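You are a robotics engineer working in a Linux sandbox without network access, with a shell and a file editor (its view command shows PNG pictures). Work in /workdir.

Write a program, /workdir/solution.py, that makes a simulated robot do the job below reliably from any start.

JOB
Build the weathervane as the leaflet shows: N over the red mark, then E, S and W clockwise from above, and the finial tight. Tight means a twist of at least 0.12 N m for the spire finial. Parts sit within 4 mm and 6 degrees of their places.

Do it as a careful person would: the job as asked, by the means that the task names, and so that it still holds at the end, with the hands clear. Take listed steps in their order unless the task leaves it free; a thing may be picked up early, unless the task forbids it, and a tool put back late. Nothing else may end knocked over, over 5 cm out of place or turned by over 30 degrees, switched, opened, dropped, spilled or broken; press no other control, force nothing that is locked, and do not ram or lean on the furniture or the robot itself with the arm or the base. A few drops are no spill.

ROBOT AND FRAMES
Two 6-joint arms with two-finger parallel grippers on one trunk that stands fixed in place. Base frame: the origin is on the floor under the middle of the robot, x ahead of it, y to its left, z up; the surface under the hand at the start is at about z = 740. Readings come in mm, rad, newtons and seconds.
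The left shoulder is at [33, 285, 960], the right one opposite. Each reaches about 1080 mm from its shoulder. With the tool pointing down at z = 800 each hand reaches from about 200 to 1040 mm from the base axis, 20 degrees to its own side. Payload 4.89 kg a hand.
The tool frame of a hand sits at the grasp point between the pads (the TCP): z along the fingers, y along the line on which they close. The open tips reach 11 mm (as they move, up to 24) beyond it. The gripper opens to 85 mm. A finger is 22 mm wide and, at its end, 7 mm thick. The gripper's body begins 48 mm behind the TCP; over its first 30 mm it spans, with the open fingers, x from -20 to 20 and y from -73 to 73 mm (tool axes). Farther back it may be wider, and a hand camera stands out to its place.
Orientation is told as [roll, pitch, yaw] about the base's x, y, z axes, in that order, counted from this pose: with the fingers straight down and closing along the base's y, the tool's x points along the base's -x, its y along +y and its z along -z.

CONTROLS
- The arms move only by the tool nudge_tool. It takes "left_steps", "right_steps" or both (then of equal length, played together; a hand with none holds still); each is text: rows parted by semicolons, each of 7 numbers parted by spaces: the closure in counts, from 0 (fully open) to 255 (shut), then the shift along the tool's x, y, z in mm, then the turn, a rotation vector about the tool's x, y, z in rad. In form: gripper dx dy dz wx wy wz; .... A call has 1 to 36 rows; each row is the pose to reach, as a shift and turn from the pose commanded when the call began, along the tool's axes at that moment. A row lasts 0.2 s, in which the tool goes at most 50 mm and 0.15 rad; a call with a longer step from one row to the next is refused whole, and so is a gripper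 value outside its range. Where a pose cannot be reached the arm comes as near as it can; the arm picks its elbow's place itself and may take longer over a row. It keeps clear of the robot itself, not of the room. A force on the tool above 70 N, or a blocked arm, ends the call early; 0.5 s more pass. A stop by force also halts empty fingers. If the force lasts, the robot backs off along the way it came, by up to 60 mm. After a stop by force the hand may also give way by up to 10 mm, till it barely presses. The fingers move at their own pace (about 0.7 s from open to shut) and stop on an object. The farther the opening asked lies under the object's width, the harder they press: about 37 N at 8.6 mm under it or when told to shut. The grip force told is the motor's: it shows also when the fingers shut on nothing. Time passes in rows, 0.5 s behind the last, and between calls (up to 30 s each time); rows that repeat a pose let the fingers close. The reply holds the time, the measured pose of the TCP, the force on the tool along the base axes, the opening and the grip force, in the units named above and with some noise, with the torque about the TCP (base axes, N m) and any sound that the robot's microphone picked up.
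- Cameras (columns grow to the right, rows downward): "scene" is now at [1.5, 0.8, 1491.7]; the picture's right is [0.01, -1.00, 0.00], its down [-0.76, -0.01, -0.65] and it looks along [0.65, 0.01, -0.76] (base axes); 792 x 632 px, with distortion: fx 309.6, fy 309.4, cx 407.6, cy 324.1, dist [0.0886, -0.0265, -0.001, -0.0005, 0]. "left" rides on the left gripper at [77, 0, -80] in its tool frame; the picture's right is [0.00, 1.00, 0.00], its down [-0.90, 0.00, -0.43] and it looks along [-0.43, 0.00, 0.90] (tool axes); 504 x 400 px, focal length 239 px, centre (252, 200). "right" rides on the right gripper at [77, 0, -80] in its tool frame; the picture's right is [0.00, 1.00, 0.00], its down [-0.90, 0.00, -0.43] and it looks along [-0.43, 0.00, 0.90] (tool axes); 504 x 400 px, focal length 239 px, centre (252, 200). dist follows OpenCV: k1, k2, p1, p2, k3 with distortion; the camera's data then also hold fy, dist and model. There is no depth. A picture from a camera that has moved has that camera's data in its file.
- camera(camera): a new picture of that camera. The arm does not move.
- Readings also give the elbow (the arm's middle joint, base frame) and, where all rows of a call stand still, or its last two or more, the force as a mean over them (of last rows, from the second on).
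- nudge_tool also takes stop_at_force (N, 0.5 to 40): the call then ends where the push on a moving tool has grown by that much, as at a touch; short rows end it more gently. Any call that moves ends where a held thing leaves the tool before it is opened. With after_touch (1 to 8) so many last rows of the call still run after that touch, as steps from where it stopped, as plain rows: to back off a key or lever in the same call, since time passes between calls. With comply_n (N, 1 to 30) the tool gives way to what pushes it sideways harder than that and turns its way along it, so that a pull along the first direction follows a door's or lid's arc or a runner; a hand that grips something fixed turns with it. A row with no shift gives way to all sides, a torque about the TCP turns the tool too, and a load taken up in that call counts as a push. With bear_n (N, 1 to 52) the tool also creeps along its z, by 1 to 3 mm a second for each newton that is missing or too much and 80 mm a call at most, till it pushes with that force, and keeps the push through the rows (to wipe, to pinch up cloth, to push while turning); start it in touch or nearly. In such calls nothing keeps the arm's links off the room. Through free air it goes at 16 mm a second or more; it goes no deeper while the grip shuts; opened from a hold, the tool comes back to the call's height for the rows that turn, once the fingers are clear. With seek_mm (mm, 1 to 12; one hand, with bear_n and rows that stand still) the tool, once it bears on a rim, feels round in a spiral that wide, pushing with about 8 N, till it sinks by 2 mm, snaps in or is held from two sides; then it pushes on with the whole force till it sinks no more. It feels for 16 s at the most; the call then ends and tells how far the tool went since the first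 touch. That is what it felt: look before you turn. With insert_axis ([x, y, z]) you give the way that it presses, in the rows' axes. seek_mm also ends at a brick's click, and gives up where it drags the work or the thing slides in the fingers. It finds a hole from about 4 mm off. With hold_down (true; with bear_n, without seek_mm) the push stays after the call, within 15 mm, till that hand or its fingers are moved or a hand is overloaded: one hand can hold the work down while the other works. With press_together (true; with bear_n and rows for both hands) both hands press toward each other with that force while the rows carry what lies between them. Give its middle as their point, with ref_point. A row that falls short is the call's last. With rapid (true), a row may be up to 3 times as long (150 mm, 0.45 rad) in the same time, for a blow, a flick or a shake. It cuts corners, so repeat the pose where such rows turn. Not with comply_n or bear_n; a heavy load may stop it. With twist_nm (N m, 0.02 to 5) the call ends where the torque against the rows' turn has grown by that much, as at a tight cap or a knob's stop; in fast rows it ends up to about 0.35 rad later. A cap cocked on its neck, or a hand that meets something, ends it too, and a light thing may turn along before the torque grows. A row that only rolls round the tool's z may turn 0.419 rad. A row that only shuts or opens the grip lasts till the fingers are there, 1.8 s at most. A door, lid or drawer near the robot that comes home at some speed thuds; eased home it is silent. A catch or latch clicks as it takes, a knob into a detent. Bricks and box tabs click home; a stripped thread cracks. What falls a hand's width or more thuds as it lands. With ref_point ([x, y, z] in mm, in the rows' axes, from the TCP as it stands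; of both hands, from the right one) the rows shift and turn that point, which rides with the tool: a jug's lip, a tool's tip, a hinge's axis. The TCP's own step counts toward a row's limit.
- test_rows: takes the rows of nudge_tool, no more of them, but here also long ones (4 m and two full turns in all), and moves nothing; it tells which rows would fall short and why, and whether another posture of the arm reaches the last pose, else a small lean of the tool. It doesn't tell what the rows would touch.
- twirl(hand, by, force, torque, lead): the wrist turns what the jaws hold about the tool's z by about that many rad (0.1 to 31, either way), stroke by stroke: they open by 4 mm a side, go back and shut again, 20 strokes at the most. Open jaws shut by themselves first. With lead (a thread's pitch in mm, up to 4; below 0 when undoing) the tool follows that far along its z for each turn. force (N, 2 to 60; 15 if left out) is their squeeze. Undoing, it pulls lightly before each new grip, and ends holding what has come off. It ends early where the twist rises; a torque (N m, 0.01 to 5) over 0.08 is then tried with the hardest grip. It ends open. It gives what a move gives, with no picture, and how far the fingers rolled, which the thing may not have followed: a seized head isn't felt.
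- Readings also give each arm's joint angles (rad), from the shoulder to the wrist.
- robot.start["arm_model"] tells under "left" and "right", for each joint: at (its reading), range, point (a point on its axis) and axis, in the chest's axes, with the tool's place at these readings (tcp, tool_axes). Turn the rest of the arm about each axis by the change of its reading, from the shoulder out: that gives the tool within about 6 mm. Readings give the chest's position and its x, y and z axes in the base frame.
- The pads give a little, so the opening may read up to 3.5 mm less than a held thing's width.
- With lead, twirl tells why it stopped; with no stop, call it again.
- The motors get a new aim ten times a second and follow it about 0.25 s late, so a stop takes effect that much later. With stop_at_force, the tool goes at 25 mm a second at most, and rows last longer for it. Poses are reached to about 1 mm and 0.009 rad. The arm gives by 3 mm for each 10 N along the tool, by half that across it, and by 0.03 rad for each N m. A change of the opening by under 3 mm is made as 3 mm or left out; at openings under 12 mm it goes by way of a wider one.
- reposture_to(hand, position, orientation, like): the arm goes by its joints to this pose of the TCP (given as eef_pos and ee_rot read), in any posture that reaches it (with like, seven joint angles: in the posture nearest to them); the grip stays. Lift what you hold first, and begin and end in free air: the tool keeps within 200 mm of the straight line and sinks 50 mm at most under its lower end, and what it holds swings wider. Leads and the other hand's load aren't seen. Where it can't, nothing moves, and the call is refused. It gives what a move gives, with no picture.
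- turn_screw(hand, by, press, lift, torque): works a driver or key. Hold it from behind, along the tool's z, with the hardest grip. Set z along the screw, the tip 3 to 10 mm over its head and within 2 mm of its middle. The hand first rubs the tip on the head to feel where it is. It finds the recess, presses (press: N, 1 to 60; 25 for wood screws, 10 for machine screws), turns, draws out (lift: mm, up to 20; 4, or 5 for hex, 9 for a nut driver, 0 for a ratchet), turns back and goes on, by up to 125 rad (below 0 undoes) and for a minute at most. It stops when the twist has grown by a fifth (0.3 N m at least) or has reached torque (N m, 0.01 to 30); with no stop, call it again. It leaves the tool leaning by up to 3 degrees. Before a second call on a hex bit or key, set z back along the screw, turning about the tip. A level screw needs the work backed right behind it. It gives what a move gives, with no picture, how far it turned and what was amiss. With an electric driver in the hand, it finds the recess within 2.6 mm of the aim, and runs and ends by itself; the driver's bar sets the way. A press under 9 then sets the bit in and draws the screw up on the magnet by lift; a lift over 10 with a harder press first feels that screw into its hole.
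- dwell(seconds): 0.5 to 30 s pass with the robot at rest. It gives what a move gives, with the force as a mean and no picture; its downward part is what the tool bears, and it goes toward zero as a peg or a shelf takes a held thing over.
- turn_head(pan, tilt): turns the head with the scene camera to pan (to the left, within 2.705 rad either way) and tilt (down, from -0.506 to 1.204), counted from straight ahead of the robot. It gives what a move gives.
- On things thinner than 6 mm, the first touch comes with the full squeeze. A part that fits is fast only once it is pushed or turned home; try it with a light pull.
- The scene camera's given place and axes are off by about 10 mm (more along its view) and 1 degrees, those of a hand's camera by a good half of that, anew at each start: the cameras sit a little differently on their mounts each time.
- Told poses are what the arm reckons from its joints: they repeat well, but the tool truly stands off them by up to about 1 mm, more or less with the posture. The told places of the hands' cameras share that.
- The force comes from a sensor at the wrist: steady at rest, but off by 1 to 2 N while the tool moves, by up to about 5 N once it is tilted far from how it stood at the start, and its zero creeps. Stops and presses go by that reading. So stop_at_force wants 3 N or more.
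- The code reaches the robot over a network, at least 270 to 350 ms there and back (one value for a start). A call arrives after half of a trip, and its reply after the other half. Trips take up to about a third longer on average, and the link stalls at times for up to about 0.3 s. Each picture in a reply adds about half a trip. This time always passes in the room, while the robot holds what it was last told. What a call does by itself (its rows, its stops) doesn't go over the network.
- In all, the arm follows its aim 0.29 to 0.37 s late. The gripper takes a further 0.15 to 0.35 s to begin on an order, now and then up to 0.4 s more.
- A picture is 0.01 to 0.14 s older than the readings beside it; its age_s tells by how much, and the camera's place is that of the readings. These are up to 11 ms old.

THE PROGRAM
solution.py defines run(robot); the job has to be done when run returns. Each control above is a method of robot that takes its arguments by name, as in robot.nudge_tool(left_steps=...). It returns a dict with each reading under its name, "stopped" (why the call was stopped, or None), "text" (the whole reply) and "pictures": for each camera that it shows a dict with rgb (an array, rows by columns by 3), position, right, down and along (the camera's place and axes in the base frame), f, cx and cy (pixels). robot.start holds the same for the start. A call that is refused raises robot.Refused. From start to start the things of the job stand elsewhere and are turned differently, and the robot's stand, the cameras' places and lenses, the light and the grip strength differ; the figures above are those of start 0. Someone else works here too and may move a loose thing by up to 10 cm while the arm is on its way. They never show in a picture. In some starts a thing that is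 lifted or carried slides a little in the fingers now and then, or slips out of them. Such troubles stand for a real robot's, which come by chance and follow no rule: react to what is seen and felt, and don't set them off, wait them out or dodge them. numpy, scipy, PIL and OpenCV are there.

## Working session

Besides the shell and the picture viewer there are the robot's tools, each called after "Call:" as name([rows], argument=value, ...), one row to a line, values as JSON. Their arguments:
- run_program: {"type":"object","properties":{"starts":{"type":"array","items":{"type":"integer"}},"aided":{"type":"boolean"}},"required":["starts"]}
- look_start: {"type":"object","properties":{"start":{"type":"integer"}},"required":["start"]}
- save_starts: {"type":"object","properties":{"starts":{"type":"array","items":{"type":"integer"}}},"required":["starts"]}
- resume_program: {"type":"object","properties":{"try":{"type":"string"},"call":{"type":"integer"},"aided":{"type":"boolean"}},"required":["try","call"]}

Start 0 reads:
clock: 0.0
left_eef_pos: [527.2, 190.6, 1008.8]
left_ee_rot: [0.0, 0.0, 0.002]
left_wrist_force: [0.0, 0.0, 0.0]
left_ft_torque: [0.0, 0.0, 0.0]
left_finger_gap: 85.0
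left_grip_force: 0.0
left_joint angles: [0.197, 0.08, 0.0, 1.836, 1.916, 1.571, 0.197]
left_elbow: [92.0, 406.0, 1384.1]
right_eef_pos: [696.5, -306.3, 1035.1]
right_ee_rot: [0.0, 0.0, 0.0]
right_wrist_force: [0.0, 0.0, 0.0]
right_ft_torque: [0.0, 0.0, 0.0]
right_finger_gap: 85.0
right_grip_force: 0.0
right_joint angles: [-0.033, 0.358, 0.0, 1.421, 1.778, 1.571, -0.031]
right_elbow: [208.9, -417.9, 1357.9]
chest position: [0.1, -0.1, 960.1]
chest axes: [[1.0, 0.0004, 0.0], [-0.0004, 1.0, 0.0], [0.0, 0.0, 1.0]]
head pan, tilt: [0.009, 0.86]
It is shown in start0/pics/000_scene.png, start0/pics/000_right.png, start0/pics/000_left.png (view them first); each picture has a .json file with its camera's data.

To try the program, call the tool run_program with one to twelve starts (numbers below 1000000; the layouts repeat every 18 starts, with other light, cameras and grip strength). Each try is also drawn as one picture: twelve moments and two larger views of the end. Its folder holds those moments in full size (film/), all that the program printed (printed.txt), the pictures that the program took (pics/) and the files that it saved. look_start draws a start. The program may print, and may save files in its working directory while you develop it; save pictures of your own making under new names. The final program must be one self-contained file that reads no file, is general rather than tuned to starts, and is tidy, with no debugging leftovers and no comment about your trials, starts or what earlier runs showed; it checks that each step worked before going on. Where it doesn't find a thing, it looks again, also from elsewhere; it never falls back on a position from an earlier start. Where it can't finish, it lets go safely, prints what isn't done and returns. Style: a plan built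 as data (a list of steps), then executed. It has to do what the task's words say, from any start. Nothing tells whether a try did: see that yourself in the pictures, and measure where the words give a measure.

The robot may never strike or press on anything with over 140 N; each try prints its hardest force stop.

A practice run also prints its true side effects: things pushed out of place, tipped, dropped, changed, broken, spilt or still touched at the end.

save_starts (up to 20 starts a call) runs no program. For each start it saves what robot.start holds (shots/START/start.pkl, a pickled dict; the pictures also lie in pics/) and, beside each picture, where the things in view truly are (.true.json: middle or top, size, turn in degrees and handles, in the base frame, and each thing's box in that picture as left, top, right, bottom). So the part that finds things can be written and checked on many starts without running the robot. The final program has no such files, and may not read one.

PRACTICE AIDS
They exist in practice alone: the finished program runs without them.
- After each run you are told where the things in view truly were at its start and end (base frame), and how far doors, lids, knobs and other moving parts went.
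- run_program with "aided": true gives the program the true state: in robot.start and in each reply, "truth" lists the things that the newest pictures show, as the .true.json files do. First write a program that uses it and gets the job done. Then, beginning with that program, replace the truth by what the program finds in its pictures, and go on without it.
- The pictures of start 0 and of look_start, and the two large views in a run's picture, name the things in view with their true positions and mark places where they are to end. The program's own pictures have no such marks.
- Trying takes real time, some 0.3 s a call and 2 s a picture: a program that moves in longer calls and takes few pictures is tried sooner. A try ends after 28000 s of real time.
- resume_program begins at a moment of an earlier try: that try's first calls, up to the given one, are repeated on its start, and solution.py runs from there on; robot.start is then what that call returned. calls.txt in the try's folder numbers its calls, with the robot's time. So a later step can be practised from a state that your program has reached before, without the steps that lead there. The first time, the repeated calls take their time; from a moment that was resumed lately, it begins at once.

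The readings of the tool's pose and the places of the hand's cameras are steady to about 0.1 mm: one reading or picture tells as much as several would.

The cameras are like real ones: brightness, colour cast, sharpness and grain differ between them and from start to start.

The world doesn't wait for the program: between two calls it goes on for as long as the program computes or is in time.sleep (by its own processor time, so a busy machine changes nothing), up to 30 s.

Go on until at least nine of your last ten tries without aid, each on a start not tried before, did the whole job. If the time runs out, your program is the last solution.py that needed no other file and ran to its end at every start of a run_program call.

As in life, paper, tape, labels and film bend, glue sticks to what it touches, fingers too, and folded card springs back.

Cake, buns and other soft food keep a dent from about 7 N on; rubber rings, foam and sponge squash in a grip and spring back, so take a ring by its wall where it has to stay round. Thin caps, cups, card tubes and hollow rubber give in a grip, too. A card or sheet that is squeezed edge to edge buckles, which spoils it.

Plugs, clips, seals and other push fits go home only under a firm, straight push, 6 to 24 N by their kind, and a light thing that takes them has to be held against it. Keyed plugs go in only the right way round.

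```bash
cd /workdir; ls -laR . | head -60; cat start0/pics/*.json; nproc; free -g
```

```text
.:
total 16
drwxr-xr-x  4 agent agent 4096 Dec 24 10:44 .
drwxr-xr-x 22 root  root  4096 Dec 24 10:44 ..
drwxr-xr-x  2 agent agent 4096 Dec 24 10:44 pics
drwxr-xr-x  3 agent agent 4096 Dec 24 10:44 start0

./pics:
total 8
drwxr-xr-x 2 agent agent 4096 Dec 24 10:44 .
drwxr-xr-x 4 agent agent 4096 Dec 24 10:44 ..

./start0:
total 12
drwxr-xr-x 3 agent agent 4096 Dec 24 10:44 .
drwxr-xr-x 4 agent agent 4096 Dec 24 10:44 ..
drwxr-xr-x 2 agent agent 4096 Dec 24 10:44 pics

./start0/pics:
total 1144
drwxr-xr-x 2 agent agent   4096 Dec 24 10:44 .
drwxr-xr-x 3 agent agent   4096 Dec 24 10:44 ..
-rw-r--r-- 1 agent agent    193 Jan  1  1970 000_left.json
-rw-r--r-- 1 agent agent 223451 Jan  1  1970 000_left.png
-rw-r--r-- 1 agent agent    193 Jan  1  1970 000_right.json
-rw-r--r-- 1 agent agent 309966 Jan  1  1970 000_right.png
-rw-r--r-- 1 agent agent    268 Jan  1  1970 000_scene.json
-rw-r--r-- 1 agent agent 611255 Jan  1  1970 000_scene.png
{"position": [451.5, 190.2, 1089.2], "right": [-0.0014, 1.0, 0.0008], "down": [0.9027, 0.0009, 0.4304], "along": [0.4304, 0.0014, -0.9027], "f": 238.7, "cx": 252.0, "cy": 200.0, "age_s": 0.029}{"position": [619.4, -305.6, 1115.6], "right": [-0.0008, 1.0, 0.001], "down": [0.9026, 0.0002, 0.4304], "along": [0.4304, 0.0012, -0.9026], "f": 238.7, "cx": 252.0, "cy": 200.0, "age_s": 0.045}{"position": [1.5, 0.8, 1491.7], "right": [0.0095, -1.0, 0.0], "down": [-0.7576, -0.0072, -0.6527], "along": [0.6526, 0.0062, -0.7576], "f": 309.6, "cx": 407.6, "cy": 324.1, "fy": 309.4, "dist": [0.0886, -0.0265, -0.001, -0.0005, 0], "model": "radial", "age_s": 0.056}2
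               total        used        free      shared  buff/cache   available
Mem:               3           0           3           0           0           3
Swap:              0           0           0
```

View /workdir/start0/pics/000_scene.png

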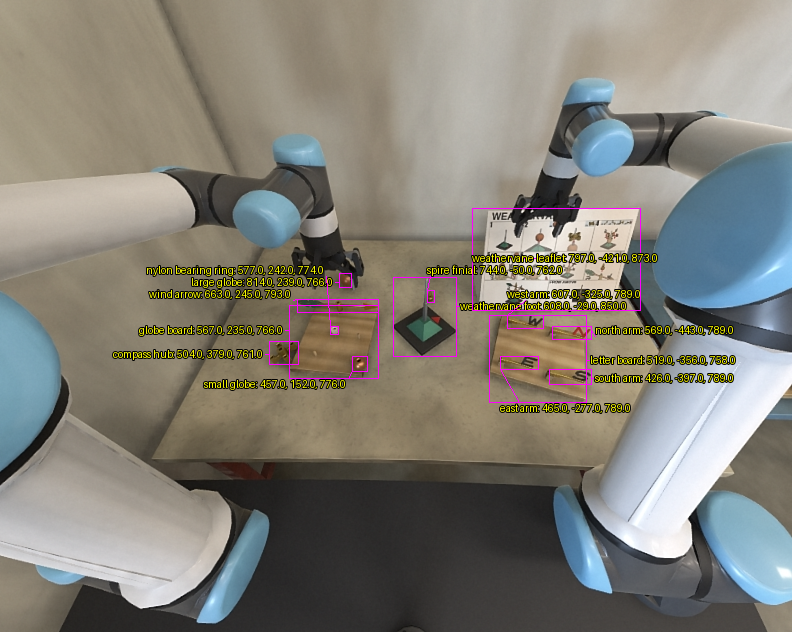

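View /workdir/start0/pics/000_right.png

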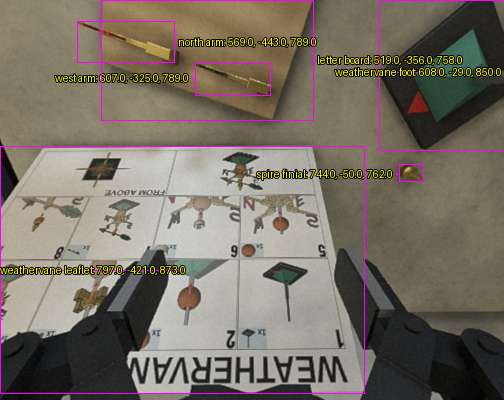

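View /workdir/start0/pics/000_left.png

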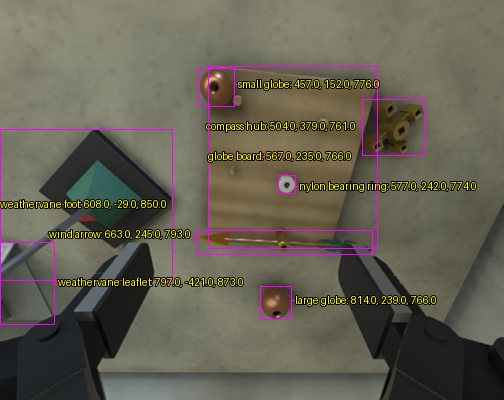

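Call:
save_starts(starts=[0,1,2,3,4,5,6,7,8,9,10,11,12,13,14,15,16,17])

```text
shots/0: start.pkl, pics/000_scene.true.json, pics/000_right.true.json, pics/000_left.true.json
shots/1: start.pkl, pics/000_scene.true.json, pics/000_right.true.json, pics/000_left.true.json
shots/2: start.pkl, pics/000_scene.true.json, pics/000_right.true.json, pics/000_left.true.json
shots/3: start.pkl, pics/000_scene.true.json, pics/000_right.true.json, pics/000_left.true.json
shots/4: start.pkl, pics/000_scene.true.json, pics/000_right.true.json, pics/000_left.true.json
shots/5: start.pkl, pics/000_scene.true.json, pics/000_right.true.json, pics/000_left.true.json
shots/6: start.pkl, pics/000_scene.true.json, pics/000_right.true.json, pics/000_left.true.json
shots/7: start.pkl, pics/000_scene.true.json, pics/000_right.true.json, pics/000_left.true.json
shots/8: start.pkl, pics/000_scene.true.json, pics/000_right.true.json, pics/000_left.true.json
shots/9: start.pkl, pics/000_scene.true.json, pics/000_right.true.json, pics/000_left.true.json
shots/10: start.pkl, pics/000_scene.true.json, pics/000_right.true.json, pics/000_left.true.json
shots/11: start.pkl, pics/000_scene.true.json, pics/000_right.true.json, pics/000_left.true.json
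shots/12: start.pkl, pics/000_scene.true.json, pics/000_right.true.json, pics/000_left.true.json
shots/13: start.pkl, pics/000_scene.true.json, pics/000_right.true.json, pics/000_left.true.json
shots/14: start.pkl, pics/000_scene.true.json, pics/000_right.true.json, pics/000_left.true.json
shots/15: start.pkl, pics/000_scene.true.json, pics/000_right.true.json, pics/000_left.true.json
shots/16: start.pkl, pics/000_scene.true.json, pics/000_right.true.json, pics/000_left.true.json
shots/17: start.pkl, pics/000_scene.true.json, pics/000_right.true.json, pics/000_left.true.json
```

```bash
cd /workdir; ls -R shots/0; cat shots/0/pics/000_scene.true.json; echo; python3 -c "
import pickle
d=pickle.load(open('shots/0/start.pkl','rb'))
for k,v in d.items():
    if k=='pictures':
        for c,p in v.items():
            print(c,{a:(b.shape if hasattr(b,'shape') and a=='rgb' else b) for a,b in p.items()})
    else: print(k,':',v)
"; python3 -c "import cv2,scipy,numpy,sys;print(cv2.__version__,scipy.__version__,numpy.__version__,sys.version)"; pip list 2>/dev/null
```

```text
shots/0:
pics
start.pkl

shots/0/pics:
000_left.json
000_left.png
000_left.true.json
000_right.json
000_right.png
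000_right.true.json
000_scene.json
000_scene.png
000_scene.true.json
{"time_s": 0.0, "things": [{"name": "weathervane foot", "centre": [608.0, -29.0, 850.0], "size": [140.0, 140.0, 219.0], "yaw": -50.0, "tilt": 0, "foot_top_z": [740.0, 959.0], "box": [393, 277, 456, 356]}, {"name": "large globe", "centre": [814.0, 239.0, 766.0], "size": [56.0, 53.0, 52.0], "yaw": -82.0, "tilt": 0, "foot_top_z": [740.0, 792.0], "box": [339, 273, 351, 287]}, {"name": "compass hub", "centre": [504.0, 379.0, 761.0], "size": [77.0, 77.0, 26.0], "yaw": 37.0, "tilt": 16, "foot_top_z": [734.0, 789.0], "box": [269, 341, 298, 364]}, {"name": "small globe", "centre": [457.0, 152.0, 776.0], "size": [40.0, 38.0, 36.0], "yaw": 139.0, "tilt": 0, "foot_top_z": [758.0, 794.0], "box": [352, 356, 367, 371]}, {"name": "nylon bearing ring", "centre": [577.0, 242.0, 774.0], "size": [22.0, 21.0, 12.0], "yaw": -95.0, "tilt": 0, "foot_top_z": [768.0, 780.0], "box": [330, 326, 338, 334]}, {"name": "wind arrow", "centre": [663.0, 245.0, 793.0], "size": [260.0, 17.0, 41.0], "yaw": -95.0, "tilt": 2, "foot_top_z": [767.0, 818.0], "box": [297, 299, 378, 312]}, {"name": "north arm", "centre": [569.0, -443.0, 789.0], "size": [85.0, 12.0, 65.0], "yaw": -108.0, "tilt": 2, "foot_top_z": [756.0, 823.0], "box": [552, 326, 591, 339]}, {"name": "east arm", "centre": [465.0, -277.0, 789.0], "size": [84.0, 12.0, 64.0], "yaw": -108.0, "tilt": 2, "foot_top_z": [756.0, 823.0], "box": [500, 356, 538, 369]}, {"name": "south arm", "centre": [426.0, -397.0, 789.0], "size": [85.0, 12.0, 65.0], "yaw": -108.0, "tilt": 2, "foot_top_z": [756.0, 823.0], "box": [549, 369, 591, 384]}, {"name": "west arm", "centre": [607.0, -325.0, 789.0], "size": [88.0, 12.0, 64.0], "yaw": -108.0, "tilt": 2, "foot_top_z": [755.0, 822.0], "box": [507, 315, 543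, 328]}, {"name": "spire finial", "centre": [744.0, -50.0, 762.0], "size": [23.0, 23.0, 44.0], "yaw": -118.0, "tilt": 0, "foot_top_z": [740.0, 784.0], "box": [427, 290, 434, 302]}, {"name": "weathervane leaflet", "centre": [797.0, -421.0, 873.0], "size": [420.0, 193.0, 265.0], "yaw": -90.0, "tilt": 0, "foot_top_z": [740.0, 1005.0], "box": [472, 208, 640, 310]}, {"name": "globe board", "centre": [567.0, 235.0, 766.0], "size": [205.0, 250.0, 52.0], "yaw": -95.0, "tilt": 0, "foot_top_z": [740.0, 792.0], "box": [289, 305, 378, 378]}, {"name": "letter board", "centre": [519.0, -356.0, 758.0], "size": [240.0, 220.0, 36.0], "yaw": -108.0, "tilt": 0, "foot_top_z": [740.0, 776.0], "box": [489, 315, 586, 402]}]}
stopped : None
text : clock: 0.0
left_eef_pos: [527.2, 190.6, 1008.8]
left_ee_rot: [0.0, 0.0, 0.002]
left_wrist_force: [0.0, 0.0, 0.0]
left_ft_torque: [0.0, 0.0, 0.0]
left_finger_gap: 85.0
left_grip_force: 0.0
left_joint angles: [0.197, 0.08, 0.0, 1.836, 1.916, 1.571, 0.197]
left_elbow: [92.0, 406.0, 1384.1]
right_eef_pos: [696.5, -306.3, 1035.1]
right_ee_rot: [0.0, 0.0, 0.0]
right_wrist_force: [0.0, 0.0, 0.0]
right_ft_torque: [0.0, 0.0, 0.0]
right_finger_gap: 85.0
right_grip_force: 0.0
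right_joint angles: [-0.033, 0.358, 0.0, 1.421, 1.778, 1.571, -0.031]
right_elbow: [208.9, -417.9, 1357.9]
chest position: [0.1, -0.1, 960.1]
chest axes: [[1.0, 0.0004, 0.0], [-0.0004, 1.0, 0.0], [0.0, 0.0, 1.0]]
head pan, tilt: [0.009, 0.86]
clock : 0.0
left_eef_pos : [527.2, 190.6, 1008.8]
left_ee_rot : [0.0, 0.0, 0.002]
left_wrist_force : [0.0, 0.0, 0.0]
left_ft_torque : [0.0, 0.0, 0.0]
left_finger_gap : 85.0
left_grip_force : 0.0
left_joint angles : [0.197, 0.08, 0.0, 1.836, 1.916, 1.571, 0.197]
left_elbow : [92.0, 406.0, 1384.1]
right_eef_pos : [696.5, -306.3, 1035.1]
right_ee_rot : [0.0, 0.0, 0.0]
right_wrist_force : [0.0, 0.0, 0.0]
right_ft_torque : [0.0, 0.0, 0.0]
right_finger_gap : 85.0
right_grip_force : 0.0
right_joint angles : [-0.033, 0.358, 0.0, 1.421, 1.778, 1.571, -0.031]
right_elbow : [208.9, -417.9, 1357.9]
chest position : [0.1, -0.1, 960.1]
chest axes : [[1.0, 0.0004, 0.0], [-0.0004, 1.0, 0.0], [0.0, 0.0, 1.0]]
head pan, tilt : [0.009, 0.86]
scene {'position': array([1.5000e+00, 8.0000e-01, 1.4917e+03]), 'right': array([ 0.0095, -1.    ,  0.    ]), 'down': array([-0.7576, -0.0072, -0.6527]), 'along': array([ 0.6526,  0.0062, -0.7576]), 'f': 309.6, 'cx': 407.6, 'cy': 324.1, 'fy': 309.4, 'dist': array([ 0.0886, -0.0265, -0.001 , -0.0005,  0.    ]), 'model': 'radial', 'age_s': 0.056, 'rgb': (632, 792, 3)}
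right {'position': array([ 619.4, -305.6, 1115.6]), 'right': array([-8.e-04,  1.e+00,  1.e-03]), 'down': array([9.026e-01, 2.000e-04, 4.304e-01]), 'along': array([ 0.4304,  0.0012, -0.9026]), 'f': 238.7, 'cx': 252.0, 'cy': 200.0, 'age_s': 0.045, 'rgb': (400, 504, 3)}
left {'position': array([ 451.5,  190.2, 1089.2]), 'right': array([-1.4e-03,  1.0e+00,  8.0e-04]), 'down': array([9.027e-01, 9.000e-04, 4.304e-01]), 'along': array([ 0.4304,  0.0014, -0.9027]), 'f': 238.7, 'cx': 252.0, 'cy': 200.0, 'age_s': 0.029, 'rgb': (400, 504, 3)}
arm_model : {'left': {'at': [0.19635, 0.08063, 0.0, 1.83626, 1.91724, 1.5708, 0.19687], 'range': [[-2.96706, 2.96706], [-1.65806, 1.95477], [0.0, 0.0], [0.03491, 2.86234], [-1.15192, 4.76475], [-2.96706, 2.96706], [-3.05433, 3.05433]], 'point': [[60.0, 420.0, 0.0], [33.1, 284.7, 0.0], [33.1, 284.7, 0.0], [92.2, 406.4, 423.6], [453.9, 334.5, 290.6], [429.1, 209.9, 290.6], [527.2, 190.4, 190.7]], 'axis': [[0.0, 0.0, -1.0], [0.1951, 0.9808, 0.0], [0.0, 0.0, 0.0], [0.1951, 0.9808, 0.0], [-0.1951, -0.9808, 0.0], [0.9808, -0.1951, 0.0003], [-0.0003, 0.0, 1.0]], 'slides': [False, False, False, False, False, False, False], 'tcp': [527.3, 190.4, 48.6], 'tool_axes': [[-1.0, -0.0005, -0.0003], [-0.0005, 1.0, 0.0], [0.0003, 0.0, -1.0]]}, 'right': {'at': [-0.03264, 0.35797, 0.0, 1.4207, 1.77867, 1.57027, -0.03211], 'range': [[-2.96706, 2.96706], [-1.65806, 1.95477], [0.0, 0.0], [0.03491, 2.86234], [-1.15192, 4.76475], [-2.96706, 2.96706], [-3.05433, 3.05433]], 'point': [[60.0, -420.0, 0.0], [64.5, -282.1, 0.0], [64.5, -282.1, 0.0], [209.1, -417.9, 398.0], [592.5, -430.4, 317.1], [596.6, -303.5, 317.1], [696.5, -306.7, 217.1]], 'axis': [[0.0, 0.0, 1.0], [0.0327, 0.9995, 0.0], [0.0, 0.0, 0.0], [0.0327, 0.9995, 0.0], [-0.0327, -0.9995, 0.0], [-0.9995, 0.0327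, 0.0001], [-0.0001, 0.0004, -1.0]], 'slides': [False, False, False, False, False, False, False], 'tcp': [696.5, -306.6, 75.1], 'tool_axes': [[-1.0, 0.0005, 0.0001], [0.0005, 1.0, 0.0004], [-0.0001, 0.0004, -1.0]]}}
4.12.0 1.16.1 2.3.5 3.13.15 (main, Aug  5 2026, 12:25:43) [GCC 15.3.0]
```

```bash
cd /workdir; python3 -c "
import json
for s in range(18):
    d=json.load(open(f'shots/{s}/pics/000_scene.true.json'))
    print('---',s)
    for t in d['things']:
        print('  ',t['name'].ljust(20),t['centre'],t['size'],t['yaw'],t['tilt'],t['foot_top_z'], {k:v for k,v in t.items() if k not in ('name','centre','size','yaw','tilt','foot_top_z','box')} or '')
" | head -150
```

```text
--- 0
   weathervane foot     [608.0, -29.0, 850.0] [140.0, 140.0, 219.0] -50.0 0 [740.0, 959.0] 
   large globe          [814.0, 239.0, 766.0] [56.0, 53.0, 52.0] -82.0 0 [740.0, 792.0] 
   compass hub          [504.0, 379.0, 761.0] [77.0, 77.0, 26.0] 37.0 16 [734.0, 789.0] 
   small globe          [457.0, 152.0, 776.0] [40.0, 38.0, 36.0] 139.0 0 [758.0, 794.0] 
   nylon bearing ring   [577.0, 242.0, 774.0] [22.0, 21.0, 12.0] -95.0 0 [768.0, 780.0] 
   wind arrow           [663.0, 245.0, 793.0] [260.0, 17.0, 41.0] -95.0 2 [767.0, 818.0] 
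   north arm            [569.0, -443.0, 789.0] [85.0, 12.0, 65.0] -108.0 2 [756.0, 823.0] 
   east arm             [465.0, -277.0, 789.0] [84.0, 12.0, 64.0] -108.0 2 [756.0, 823.0] 
   south arm            [426.0, -397.0, 789.0] [85.0, 12.0, 65.0] -108.0 2 [756.0, 823.0] 
   west arm             [607.0, -325.0, 789.0] [88.0, 12.0, 64.0] -108.0 2 [755.0, 822.0] 
   spire finial         [744.0, -50.0, 762.0] [23.0, 23.0, 44.0] -118.0 0 [740.0, 784.0] 
   weathervane leaflet  [797.0, -421.0, 873.0] [420.0, 193.0, 265.0] -90.0 0 [740.0, 1005.0] 
   globe board          [567.0, 235.0, 766.0] [205.0, 250.0, 52.0] -95.0 0 [740.0, 792.0] 
   letter board         [519.0, -356.0, 758.0] [240.0, 220.0, 36.0] -108.0 0 [740.0, 776.0] 
--- 1
   weathervane foot     [557.0, -97.0, 850.0] [140.0, 140.0, 219.0] 180.0 0 [740.0, 959.0] 
   large globe          [528.0, 195.0, 767.0] [56.0, 53.0, 52.0] 35.0 6 [737.0, 797.0] 
   compass hub          [664.0, 364.0, 767.0] [77.0, 77.0, 26.0] 81.0 23 [740.0, 795.0] 
   small globe          [636.0, 79.0, 758.0] [40.0, 38.0, 36.0] 71.0 0 [740.0, 776.0] 
   nylon bearing ring   [698.0, 253.0, 774.0] [22.0, 21.0, 12.0] -97.0 0 [768.0, 780.0] 
   wind arrow           [784.0, 252.0, 793.0] [260.0, 17.0, 41.0] -97.0 2 [767.0, 818.0] 
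   north arm            [708.0, -411.0, 789.0] [85.0, 12.0, 65.0] -92.0 2 [756.0, 823.0] 
   east arm             [564.0, -280.0, 789.0] [84.0, 12.0, 64.0] -92.0 2 [756.0, 823.0] 
   south arm            [558.0, -405.0, 789.0] [85.0, 12.0, 65.0] -92.0 2 [756.0, 823.0] 
   west arm             [713.0, -288.0, 789.0] [88.0, 12.0, 64.0] -92.0 2 [755.0, 822.0] 
   spire finial         [708.0, 43.0, 762.0] [23.0, 23.0, 44.0] 33.0 0 [740.0, 784.0] 
   globe board          [687.0, 246.0, 766.0] [205.0, 250.0, 52.0] -97.0 0 [740.0, 792.0] 
   letter board         [636.0, -341.0, 758.0] [240.0, 220.0, 36.0] -92.0 0 [740.0, 776.0] 
   weathervane leaflet  [896.0, -252.0, 873.0] [420.0, 193.0, 265.0] -88.0 0 [740.0, 1005.0] 
--- 2
   weathervane foot     [821.0, 35.0, 850.0] [140.0, 140.0, 219.0] -152.0 0 [740.0, 959.0] 
   large globe          [524.0, 49.0, 766.0] [56.0, 53.0, 52.0] -110.0 0 [740.0, 792.0] 
   compass hub          [837.0, 228.0, 762.0] [77.0, 77.0, 26.0] -95.0 14 [740.0, 784.0] 
   small globe          [862.0, 326.0, 758.0] [40.0, 38.0, 36.0] -102.0 0 [740.0, 776.0] 
   nylon bearing ring   [691.0, 291.0, 774.0] [22.0, 21.0, 12.0] -95.0 0 [768.0, 780.0] 
   wind arrow           [777.0, 295.0, 793.0] [260.0, 17.0, 41.0] -95.0 2 [767.0, 818.0] 
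   north arm            [692.0, -345.0, 789.0] [85.0, 12.0, 65.0] -73.0 2 [756.0, 823.0] 
   east arm             [512.0, -267.0, 789.0] [84.0, 12.0, 64.0] -73.0 2 [756.0, 823.0] 
   south arm            [548.0, -388.0, 789.0] [85.0, 12.0, 65.0] -73.0 2 [756.0, 823.0] 
   west arm             [656.0, -226.0, 789.0] [88.0, 12.0, 64.0] -73.0 2 [755.0, 822.0] 
   spire finial         [632.0, -21.0, 762.0] [23.0, 23.0, 44.0] 126.0 0 [740.0, 784.0] 
   letter board         [601.0, -302.0, 758.0] [240.0, 220.0, 36.0] -73.0 0 [740.0, 776.0] 
   globe board          [680.0, 285.0, 766.0] [205.0, 250.0, 52.0] -95.0 0 [740.0, 792.0] 
   weathervane leaflet  [938.0, -379.0, 873.0] [420.0, 193.0, 265.0] -91.0 0 [740.0, 1005.0] 
--- 3
   weathervane foot     [835.0, 34.0, 850.0] [140.0, 140.0, 219.0] -29.0 0 [740.0, 959.0] 
   large globe          [623.0, 202.0, 766.0] [56.0, 53.0, 52.0] -61.0 0 [740.0, 792.0] 
   compass hub          [786.0, 405.0, 771.0] [77.0, 77.0, 26.0] -73.0 0 [758.0, 784.0] 
   small globe          [976.0, 107.0, 758.0] [40.0, 38.0, 36.0] 31.0 0 [740.0, 776.0] 
   nylon bearing ring   [896.0, 366.0, 774.0] [22.0, 21.0, 12.0] -83.0 0 [768.0, 780.0] 
   wind arrow           [979.0, 387.0, 793.0] [260.0, 17.0, 41.0] -83.0 2 [767.0, 818.0] 
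   north arm            [883.0, -293.0, 789.0] [85.0, 12.0, 65.0] -92.0 2 [756.0, 823.0] 
   east arm             [737.0, -162.0, 789.0] [84.0, 12.0, 64.0] -92.0 2 [756.0, 823.0] 
   south arm            [733.0, -288.0, 789.0] [85.0, 12.0, 65.0] -92.0 2 [756.0, 823.0] 
   west arm             [887.0, -170.0, 789.0] [88.0, 12.0, 64.0] -92.0 2 [755.0, 822.0] 
   spire finial         [731.0, 210.0, 762.0] [23.0, 23.0, 44.0] -107.0 0 [740.0, 784.0] 
   globe board          [887.0, 358.0, 766.0] [205.0, 250.0, 52.0] -83.0 0 [740.0, 792.0] 
--- 4
   weathervane foot     [586.0, 67.0, 850.0] [140.0, 140.0, 219.0] -55.0 0 [740.0, 959.0] 
   large globe          [641.0, 254.0, 784.0] [56.0, 53.0, 52.0] 118.0 0 [758.0, 810.0] 
   compass hub          [793.0, 126.0, 753.0] [77.0, 77.0, 26.0] -159.0 0 [740.0, 766.0] 
   small globe          [864.0, 372.0, 758.0] [40.0, 38.0, 36.0] 26.0 0 [740.0, 776.0] 
   nylon bearing ring   [720.0, 331.0, 774.0] [22.0, 21.0, 12.0] -98.0 0 [768.0, 780.0] 
   wind arrow           [806.0, 330.0, 793.0] [260.0, 17.0, 41.0] -98.0 2 [767.0, 818.0] 
   north arm            [655.0, -371.0, 789.0] [85.0, 12.0, 65.0] -120.0 2 [756.0, 823.0] 
   east arm             [588.0, -187.0, 789.0] [84.0, 12.0, 64.0] -120.0 2 [756.0, 823.0] 
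   south arm            [525.0, -296.0, 789.0] [85.0, 12.0, 65.0] -120.0 2 [756.0, 823.0] 
   west arm             [717.0, -264.0, 789.0] [88.0, 12.0, 64.0] -120.0 2 [755.0, 822.0] 
   spire finial         [446.0, 143.0, 762.0] [23.0, 23.0, 44.0] 118.0 0 [740.0, 784.0] 
   letter board         [623.0, -275.0, 758.0] [240.0, 220.0, 36.0] -120.0 0 [740.0, 776.0] 
   weathervane leaflet  [919.0, -254.0, 873.0] [420.0, 193.0, 265.0] -96.0 0 [740.0, 1005.0] 
   globe board          [709.0, 325.0, 766.0] [205.0, 250.0, 52.0] -98.0 0 [740.0, 792.0] 
--- 5
   weathervane foot     [469.0, 27.0, 850.0] [140.0, 140.0, 219.0] 13.0 0 [740.0, 959.0] 
   large globe          [802.0, 355.0, 766.0] [56.0, 53.0, 52.0] 96.0 0 [740.0, 792.0] 
   compass hub          [750.0, 62.0, 753.0] [77.0, 77.0, 26.0] 136.0 0 [740.0, 766.0] 
   small globe          [640.0, 63.0, 758.0] [40.0, 38.0, 36.0] -95.0 0 [740.0, 776.0] 
   nylon bearing ring   [605.0, 308.0, 774.0] [22.0, 21.0, 12.0] -88.0 0 [768.0, 780.0] 
   wind arrow           [689.0, 322.0, 793.0] [260.0, 17.0, 41.0] -88.0 2 [767.0, 818.0] 
   north arm            [636.0, -362.0, 789.0] [85.0, 12.0, 65.0] -79.0 2 [756.0, 823.0] 
   east arm             [465.0, -267.0, 789.0] [84.0, 12.0, 64.0] -79.0 2 [756.0, 823.0] 
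   south arm            [489.0, -390.0, 789.0] [85.0, 12.0, 65.0] -79.0 2 [756.0, 823.0] 
   west arm             [613.0, -240.0, 789.0] [88.0, 12.0, 64.0] -79.0 2 [755.0, 822.0] 
   spire finial         [665.0, -14.0, 762.0] [23.0, 23.0, 44.0] 160.0 0 [740.0, 784.0] 
   letter board         [550.0, -310.0, 758.0] [240.0, 220.0, 36.0] -79.0 0 [740.0, 776.0] 
   globe board          [595.0, 300.0, 766.0] [205.0, 250.0, 52.0] -88.0 0 [740.0, 792.0] 
   weathervane leaflet  [900.0, -260.0, 873.0] [420.0, 193.0, 265.0] -102.0 0 [740.0, 1005.0] 
--- 6
   weathervane foot     [829.0, -1.0, 850.0] [140.0, 140.0, 219.0] -110.0 0 [740.0, 959.0] 
   large globe          [890.0, 277.0, 767.0] [56.0, 53.0, 52.0] -123.0 52 [730.0, 804.0] 
   compass hub          [577.0, 34.0, 753.0] [77.0, 77.0, 26.0] -128.0 0 [740.0, 766.0] 
   small globe          [749.0, 167.0, 776.0] [40.0, 38.0, 36.0] -175.0 0 [758.0, 794.0] 
   nylon bearing ring   [722.0, 231.0, 774.0] [22.0, 21.0, 12.0] -93.0 0 [768.0, 780.0] 
   wind arrow           [808.0, 237.0, 793.0] [260.0, 17.0, 41.0] -93.0 2 [767.0, 818.0] 
   north arm            [735.0, -301.0, 789.0] [85.0, 12.0, 65.0] -80.0 2 [756.0, 823.0] 
   east arm             [566.0, -203.0, 789.0] [84.0, 12.0, 64.0] -80.0 2 [756.0, 823.0] 
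   south arm            [587.0, -326.0, 789.0] [85.0, 12.0, 65.0] -80.0 2 [756.0, 823.0] 
   west arm             [714.0, -179.0, 789.0] [88.0, 12.0, 64.0] -80.0 2 [755.0, 822.0] 
   spire finial         [487.0, 82.0, 762.0] [23.0, 23.0, 44.0] 12.0 0 [740.0, 784.0] 
   letter board         [650.0, -247.0, 758.0] [240.0, 220.0, 36.0] -80.0 0 [740.0, 776.0] 
   globe board          [712.0, 224.0, 766.0] [205.0, 250.0, 52.0] -93.0 0 [740.0, 792.0] 
   weathervane leaflet  [947.0, -422.0, 873.0] [420.0, 193.0, 265.0] -90.0 0 [740.0, 1005.0] 
--- 7
   weathervane foot     [846.0, -99.0, 850.0] [140.0, 140.0, 219.0] 173.0 0 [740.0, 959.0] 
   large globe          [640.0, -103.0, 766.0] [56.0, 53.0, 52.0] 54.0 0 [740.0, 792.0] 
   compass hub          [732.0, 89.0, 753.0] [77.0, 77.0, 26.0] 129.0 0 [740.0, 766.0] 
   small globe          [956.0, 74.0, 758.0] [40.0, 38.0, 36.0] 87.0 0 [740.0, 776.0] 
   nylon bearing ring   [887.0, 193.0, 774.0] [22.0, 21.0, 12.0] -73.0 0 [768.0, 780.0] 
   wind arrow           [965.0, 228.0, 793.0] [260.0, 17.0, 41.0] -73.0 2 [767.0, 818.0] 
   north arm            [764.0, -499.0, 789.0] [85.0, 12.0, 65.0] -118.0 2 [756.0, 823.0] 
   east arm             [690.0, -318.0, 789.0] [84.0, 12.0, 64.0] -118.0 2 [756.0, 823.0] 
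   south arm            [631.0, -429.0, 789.0] [85.0, 12.0, 65.0] -118.0 2 [756.0, 823.0] 
   west arm             [822.0, -390.0, 789.0] [88.0, 12.0, 64.0] -118.0 2 [755.0, 822.0] 
   spire finial         [638.0, 130.0, 762.0] [23.0, 23.0, 44.0] 101.0 0 [740.0, 784.0] 
   letter board         [729.0, -405.0, 758.0] [240.0, 220.0, 36.0] -118.0 0 [740.0, 776.0] 
   globe board          [879.0, 183.0, 766.0] [205.0, 250.0, 52.0] -73.0 0 [740.0, 792.0] 
--- 8
   weathervane foot     [689.0, -16.0, 850.0] [140.0, 140.0, 219.0] 85.0 0 [740.0, 959.0] 
   large globe          [478.0, -58.0, 766.0] [56.0, 53.0, 52.0] -111.0 0 [740.0, 792.0] 
   compass hub          [671.0, 429.0, 765.0] [77.0, 77.0, 26.0] 137.0 23 [732.0, 798.0] 
   small globe          [689.0, 182.0, 758.0] [40.0, 38.0, 36.0] -51.0 0 [740.0, 776.0] 
   nylon bearing ring   [670.0, 317.0, 774.0] [22.0, 21.0, 12.0] -97.0 0 [768.0, 780.0] 
   wind arrow           [755.0, 317.0, 793.0] [260.0, 17.0, 41.0] -97.0 2 [767.0, 818.0] 
   north arm            [698.0, -360.0, 789.0] [85.0, 12.0, 65.0] -89.0 2 [756.0, 823.0] 
   east arm             [545.0, -238.0, 789.0] [84.0, 12.0, 64.0] -89.0 2 [756.0, 823.0] 
   south arm            [548.0, -364.0, 789.0] [85.0, 12.0, 65.0] -89.0 2 [756.0, 823.0] 
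   west arm             [695.0, -236.0, 789.0] [88.0, 12.0, 64.0] -89.0 2 [755.0, 822.0] 
   spire finial         [538.0, 79.0, 762.0] [23.0, 23.0, 44.0] -46.0 0 [740.0, 784.0] 
   globe board          [659.0, 311.0, 766.0] [205.0, 250.0, 52.0] -97.0 0 [740.0, 792.0] 
   letter board         [621.0, -295.0, 758.0] [240.0, 220.0, 36.0] -89.0 0 [740.0, 776.0] 
   weathervane leaflet  [894.0, -353.0, 873.0] [420.0, 193.0, 265.0] -86.0 0 [740.0, 1005.0] 
--- 9
   weathervane foot     [536.0, -70.0, 850.0] [140.0, 140.0, 219.0] 172.0 0 [740.0, 959.0] 
   large globe          [619.0, 354.0, 784.0] [56.0, 53.0, 52.0] 142.0 0 [758.0, 810.0] 
   compass hub          [553.0, 164.0, 753.0] [77.0, 77.0, 26.0] -97.0 0 [740.0, 766.0] 
   small globe          [917.0, 248.0, 758.0] [40.0, 38.0, 36.0] 100.0 0 [740.0, 776.0] 
   nylon bearing ring   [740.0, 275.0, 774.0] [22.0, 21.0, 12.0] -90.0 0 [768.0, 780.0] 
   wind arrow           [825.0, 285.0, 793.0] [260.0, 17.0, 41.0] -90.0 2 [767.0, 818.0] 
   north arm            [832.0, -327.0, 789.0] [85.0, 12.0, 65.0] -92.0 2 [756.0, 823.0] 
   east arm             [685.0, -198.0, 789.0] [84.0, 12.0, 64.0] -92.0 2 [756.0, 823.0] 
   south arm            [682.0, -323.0, 789.0] [85.0, 12.0, 65.0] -92.0 2 [756.0, 823.0] 
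   west arm             [835.0, -203.0, 789.0] [88.0, 12.0, 64.0] -92.0 2 [755.0, 822.0] 
   spire finial         [612.0, -444.0, 762.0] [23.0, 23.0, 44.0] 87.0 0 [740.0, 784.0] 
   globe board          [730.0, 268.0, 766.0] [205.0, 250.0, 52.0] -90.0 0 [740.0, 792.0] 
   letter board         [759.0, -258.0, 758.0] [240.0, 220.0, 36.0] -92.0 0 [740.0, 776.0] 
--- 10
   weathervane foot     [754.0, 2.0, 850.0] [140.0, 140.0, 219.0] 97.0 0 [740.0, 959.0] 
   large globe          [582.0, 68.0, 766.0] [56.0, 53.0, 52.0] 174.0 0 [740.0, 792.0] 
   compass hub          [818.0, 185.0, 753.0] [77.0, 77.0, 26.0] -106.0 0 [740.0, 766.0] Exception ignored on flushing sys.stdout:
BrokenPipeError: [Errno 32] Broken pipe
```

```bash
cd /workdir; python3 -c "
import cv2,numpy as np
ims=[]
for s in range(18):
    im=cv2.imread(f'shots/{s}/pics/000_scene.png')[170:480,130:700]
    cv2.putText(im,str(s),(5,25),0,0.8,(0,0,255),2)
    ims.append(im)
for k in range(2):
    g=np.vstack([np.hstack(ims[9*k+3*r:9*k+3*r+3]) for r in range(3)])
    cv2.imwrite(f'/tmp/m{k}.png',g)
"
```

```text
(no output)
```

View /tmp/m0.png

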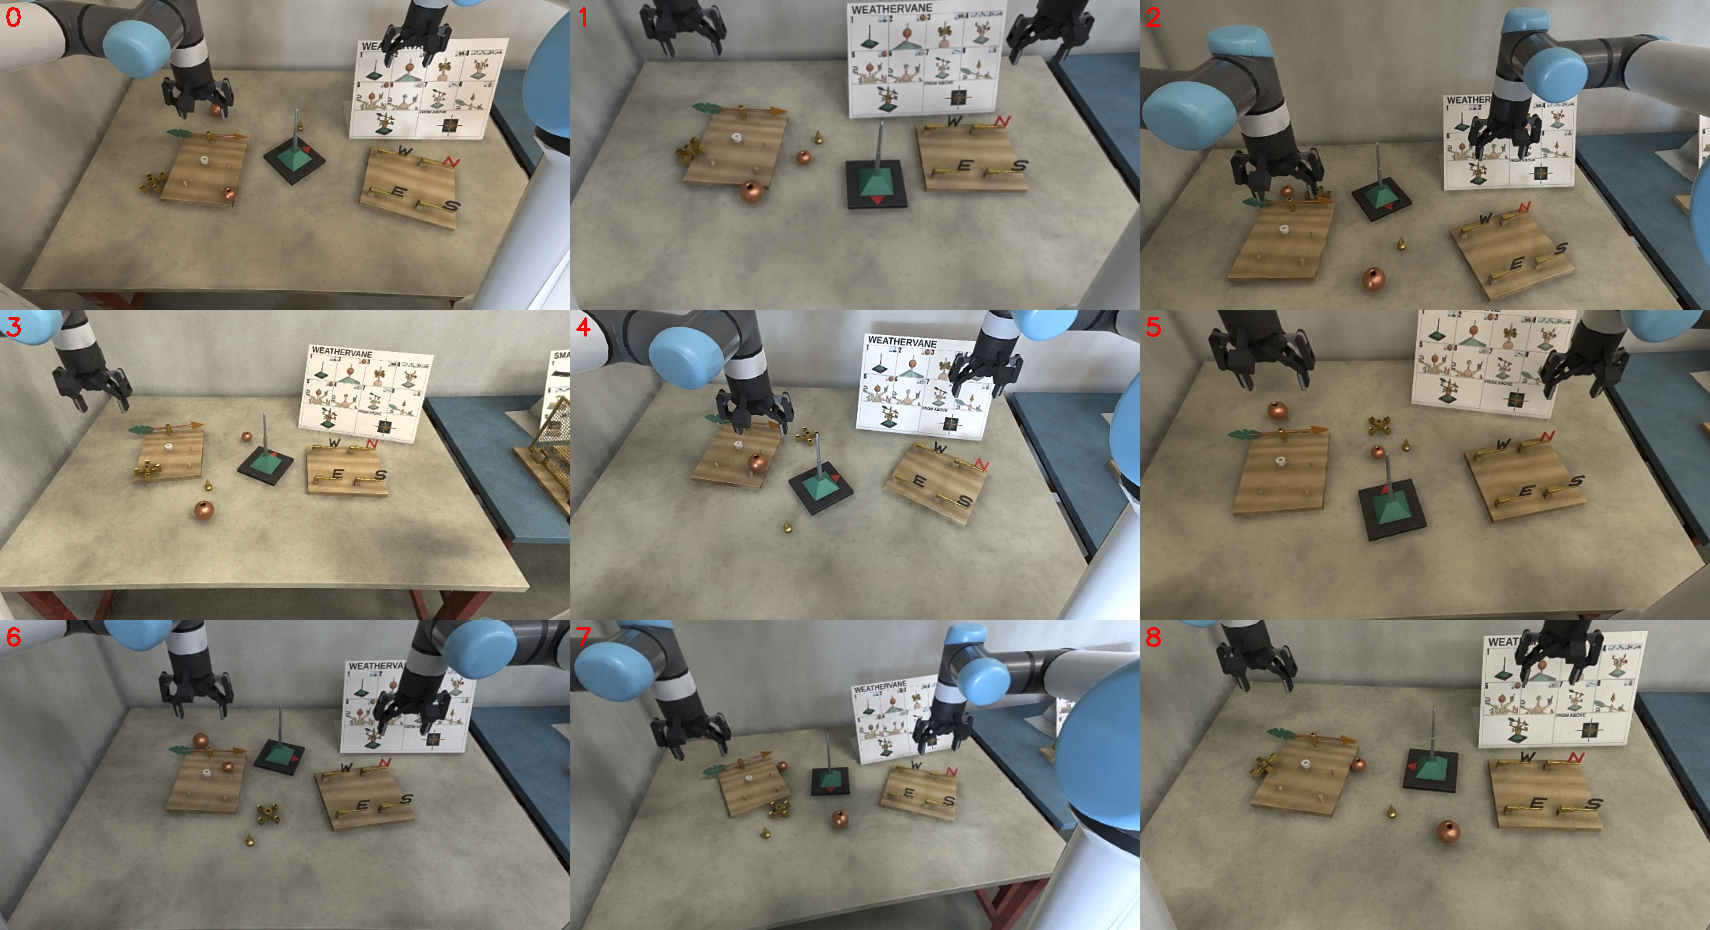

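View /tmp/m1.png

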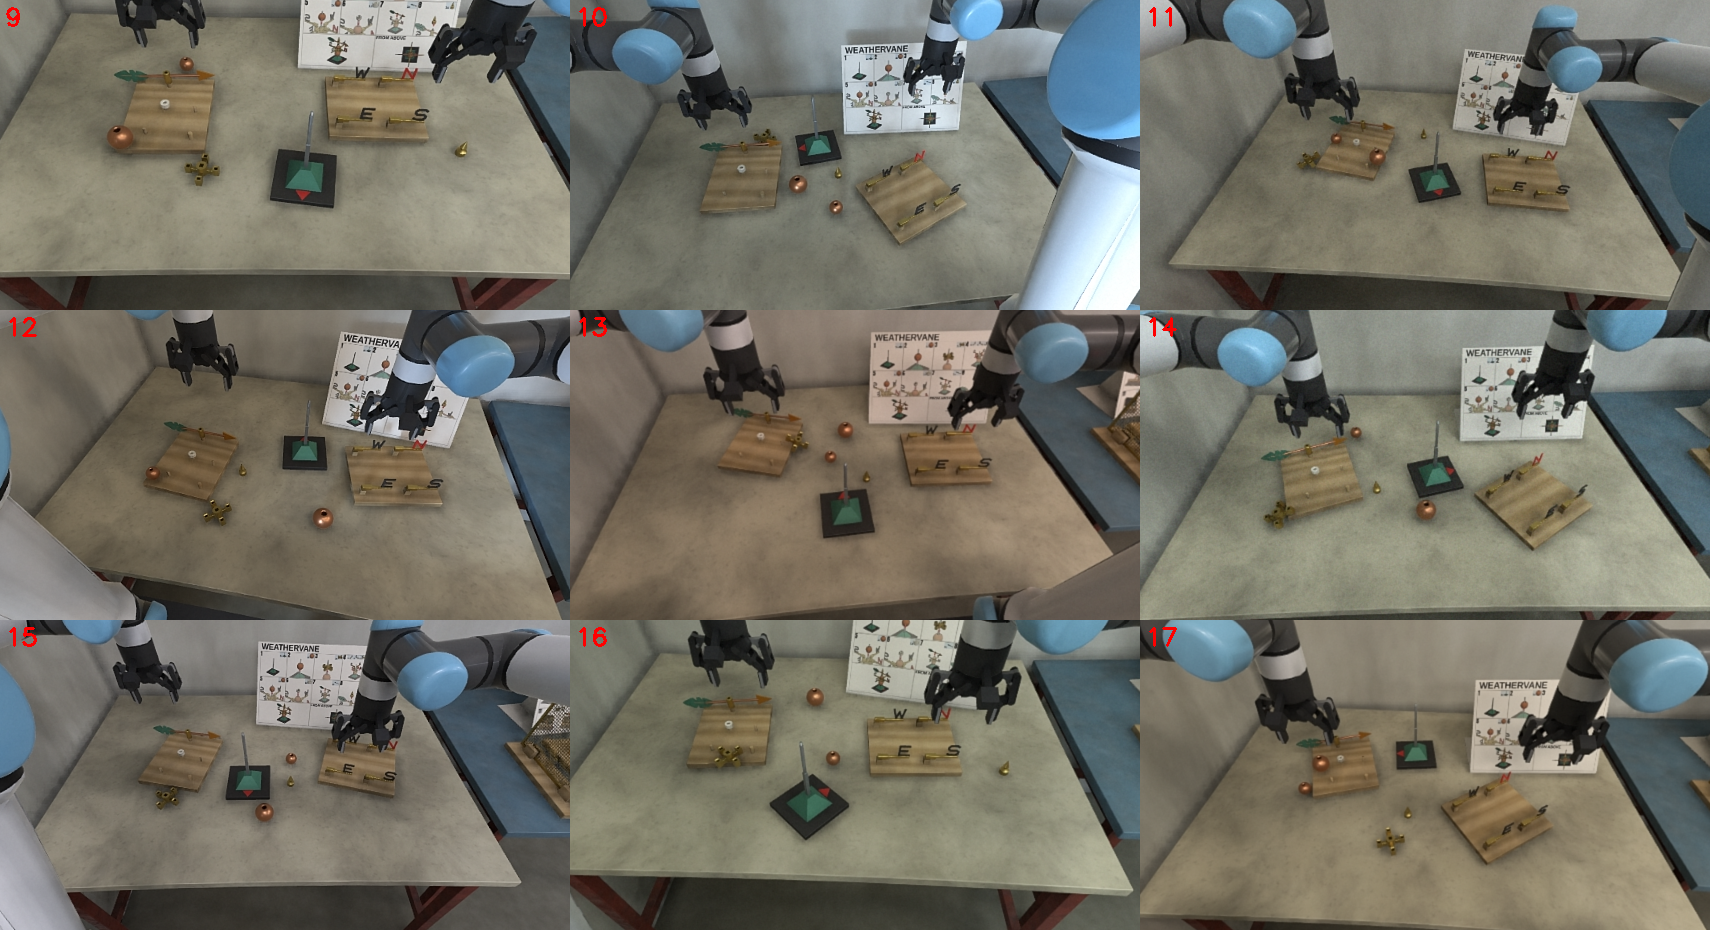

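```bash
cd /workdir
python3 -c "
import json,pickle
names=['weathervane foot','large globe','compass hub','small globe','spire finial','globe board','letter board','weathervane leaflet']
print(names)
for s in range(18):
    T={}
    for c in ('scene','left','right'):
        for t in json.load(open(f'shots/{s}/pics/000_{c}.true.json'))['things']: T[t['name']]=t
    print(s,' | '.join(('%d,%d,%d y%d'%(*T[n]['centre'],T[n]['yaw'])+(' T%d'%T[n]['tilt'] if T[n]['tilt'] else '')) if n in T else '-' for n in names))
for s in range(0,18,3):
    d=pickle.load(open(f'shots/{s}/start.pkl','rb'))
    print(s,d['left_eef_pos'],d['left_ee_rot'],d['right_eef_pos'],d['chest position'],d['head pan, tilt'],[round(d['pictures'][c]['f']) for c in ('scene','left','right')],d['pictures']['left']['rgb'].shape, d['pictures']['left'].get('dist'))
"
```

```text
['weathervane foot', 'large globe', 'compass hub', 'small globe', 'spire finial', 'globe board', 'letter board', 'weathervane leaflet']
0 608,-29,850 y-50 | 814,239,766 y-82 | 504,379,761 y37 T16 | 457,152,776 y139 | 744,-50,762 y-118 | 567,235,766 y-95 | 519,-356,758 y-108 | 797,-421,873 y-90
1 557,-97,850 y180 | 528,195,767 y35 T6 | 664,364,767 y81 T23 | 636,79,758 y71 | 708,43,762 y33 | 687,246,766 y-97 | 636,-341,758 y-92 | 896,-252,873 y-88
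2 821,35,850 y-152 | 524,49,766 y-110 | 837,228,762 y-95 T14 | 862,326,758 y-102 | 632,-21,762 y126 | 680,285,766 y-95 | 601,-302,758 y-73 | 938,-379,873 y-91
3 835,34,850 y-29 | 623,202,766 y-61 | 786,405,771 y-73 | 976,107,758 y31 | 731,210,762 y-107 | 887,358,766 y-83 | - | -
4 586,67,850 y-55 | 641,254,784 y118 | 793,126,753 y-159 | 864,372,758 y26 | 446,143,762 y118 | 709,325,766 y-98 | 623,-275,758 y-120 | 919,-254,873 y-96
5 469,27,850 y13 | 802,355,766 y96 | 750,62,753 y136 | 640,63,758 y-95 | 665,-14,762 y160 | 595,300,766 y-88 | 550,-310,758 y-79 | 900,-260,873 y-102
6 829,-1,850 y-110 | 890,277,767 y-123 T52 | 577,34,753 y-128 | 749,167,776 y-175 | 487,82,762 y12 | 712,224,766 y-93 | 650,-247,758 y-80 | 947,-422,873 y-90
7 846,-99,850 y173 | 640,-103,766 y54 | 732,89,753 y129 | 956,74,758 y87 | 638,130,762 y101 | 879,183,766 y-73 | 729,-405,758 y-118 | -
8 689,-16,850 y85 | 478,-58,766 y-111 | 671,429,765 y137 T23 | 689,182,758 y-51 | 538,79,762 y-46 | 659,311,766 y-97 | 621,-295,758 y-89 | 894,-353,873 y-86
9 536,-70,850 y172 | 619,354,784 y142 | 553,164,753 y-97 | 917,248,758 y100 | 612,-444,762 y87 | 730,268,766 y-90 | 759,-258,758 y-92 | -
10 754,2,850 y97 | 582,68,766 y174 | 818,185,753 y-106 | 492,-38,758 y-48 | 621,-56,762 y-34 | 649,233,766 y-93 | 513,-257,758 y-66 | 894,-312,873 y-94
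11 685,-17,850 y-162 | 749,178,784 y-126 | 741,414,762 y-47 T17 | 840,341,776 y34 | 915,27,762 y176 | 818,261,766 y-100 | 712,-306,758 y-91 | 1032,-307,873 y-99
12 689,57,850 y8 | 441,-24,766 y-150 | 415,266,753 y-139 | 497,486,776 y45 | 571,236,762 y-119 | 581,396,766 y-96 | 643,-208,758 y-80 | 912,-206,873 y-97
13 462,-49,850 y2 | 783,-76,766 y71 | 743,90,767 y-107 T22 | 669,-17,758 y-88 | 578,-122,762 y-89 | 758,207,766 y-106 | 640,-379,758 y-93 | 909,-384,873 y-96
14 718,-81,850 y-75 | 571,-48,766 y56 | 569,345,765 y10 T19 | 920,180,758 y157 | 665,93,762 y-47 | 715,268,766 y-71 | 613,-352,758 y-56 | -
15 655,97,850 y180 | 518,42,766 y-14 | 590,350,753 y-118 | 751,-47,758 y-142 | 647,-41,762 y56 | 760,333,766 y-102 | 721,-276,758 y-106 | -
16 552,130,850 y-44 | 961,156,766 y-167 | 689,358,771 y-130 | 704,82,758 y80 | 684,-369,762 y49 | 801,379,766 y-84 | 770,-134,758 y-87 | -
17 846,30,850 y97 | 738,336,784 y118 | 476,77,753 y-162 | 650,367,758 y47 | 574,37,762 y-92 | 769,272,766 y-73 | 581,-223,758 y-57 | -
0 [527.2, 190.6, 1008.8] [0.0, 0.0, 0.002] [696.5, -306.3, 1035.1] [0.1, -0.1, 960.1] [0.009, 0.86] [310, 239, 239] (400, 504, 3) None
3 [686.0, 399.7, 1064.0] [0.002, 0.0, -0.002] [406.2, -586.3, 1002.2] [-0.1, 0.0, 960.0] [0.009, 0.738] [332, 239, 239] (400, 504, 3) None
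6 [607.8, 176.2, 1077.7] [0.002, 0.0, 0.0] [594.6, -277.0, 1040.4] [0.0, -0.1, 960.0] [0.014, 0.773] [322, 239, 239] (400, 504, 3) None
9 [647.7, 198.7, 1029.8] [-0.002, 0.0, -0.002] [552.8, -330.6, 1030.8] [-0.0, 0.1, 960.0] [-0.019, 0.862] [400, 239, 239] (400, 504, 3) None
12 [557.8, 282.4, 1077.0] [0.0, 0.0, 0.0] [543.3, -139.1, 1010.7] [0.0, 0.0, 960.1] [0.19, 0.864] [309, 239, 239] (400, 504, 3) None
15 [688.5, 315.4, 1047.9] [-0.002, -0.002, 0.002] [524.7, -196.9, 1018.2] [0.0, -0.0, 959.8] [0.002, 0.831] [296, 239, 239] (400, 504, 3) None
```

Call:
look_start(start=5)

```text
clock: 0.0
left_eef_pos: [519.9, 209.5, 1089.3]
left_ee_rot: [0.0, 0.0, 0.0]
left_wrist_force: [0.0, 0.0, 0.0]
left_ft_torque: [0.0, 0.0, 0.0]
left_finger_gap: 85.3
left_grip_force: 0.1
left_joint angles: [0.162, -0.002, 0.0, 1.71, 1.709, 1.571, 0.162]
left_elbow: [58.0, 413.0, 1385.1]
right_eef_pos: [568.1, -352.4, 1011.9]
right_ee_rot: [0.0, -0.002, -0.002]
right_wrist_force: [0.0, 0.0, 0.0]
right_ft_torque: [0.0, 0.0, 0.0]
right_finger_gap: 85.3
right_grip_force: 0.1
right_joint angles: [-0.133, 0.058, 0.0, 1.852, 1.911, 1.569, -0.131]
right_elbow: [85.1, -415.9, 1384.1]
chest position: [0.1, -0.1, 960.0]
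chest axes: [[1.0, 0.0004, 0.0], [-0.0004, 1.0, 0.0], [0.0, 0.0, 1.0]]
head pan, tilt: [-0.042, 0.909]
pictures: runs/002_start5/pics/000_scene.png, runs/002_start5/pics/000_right.png, runs/002_start5/pics/000_left.png
```

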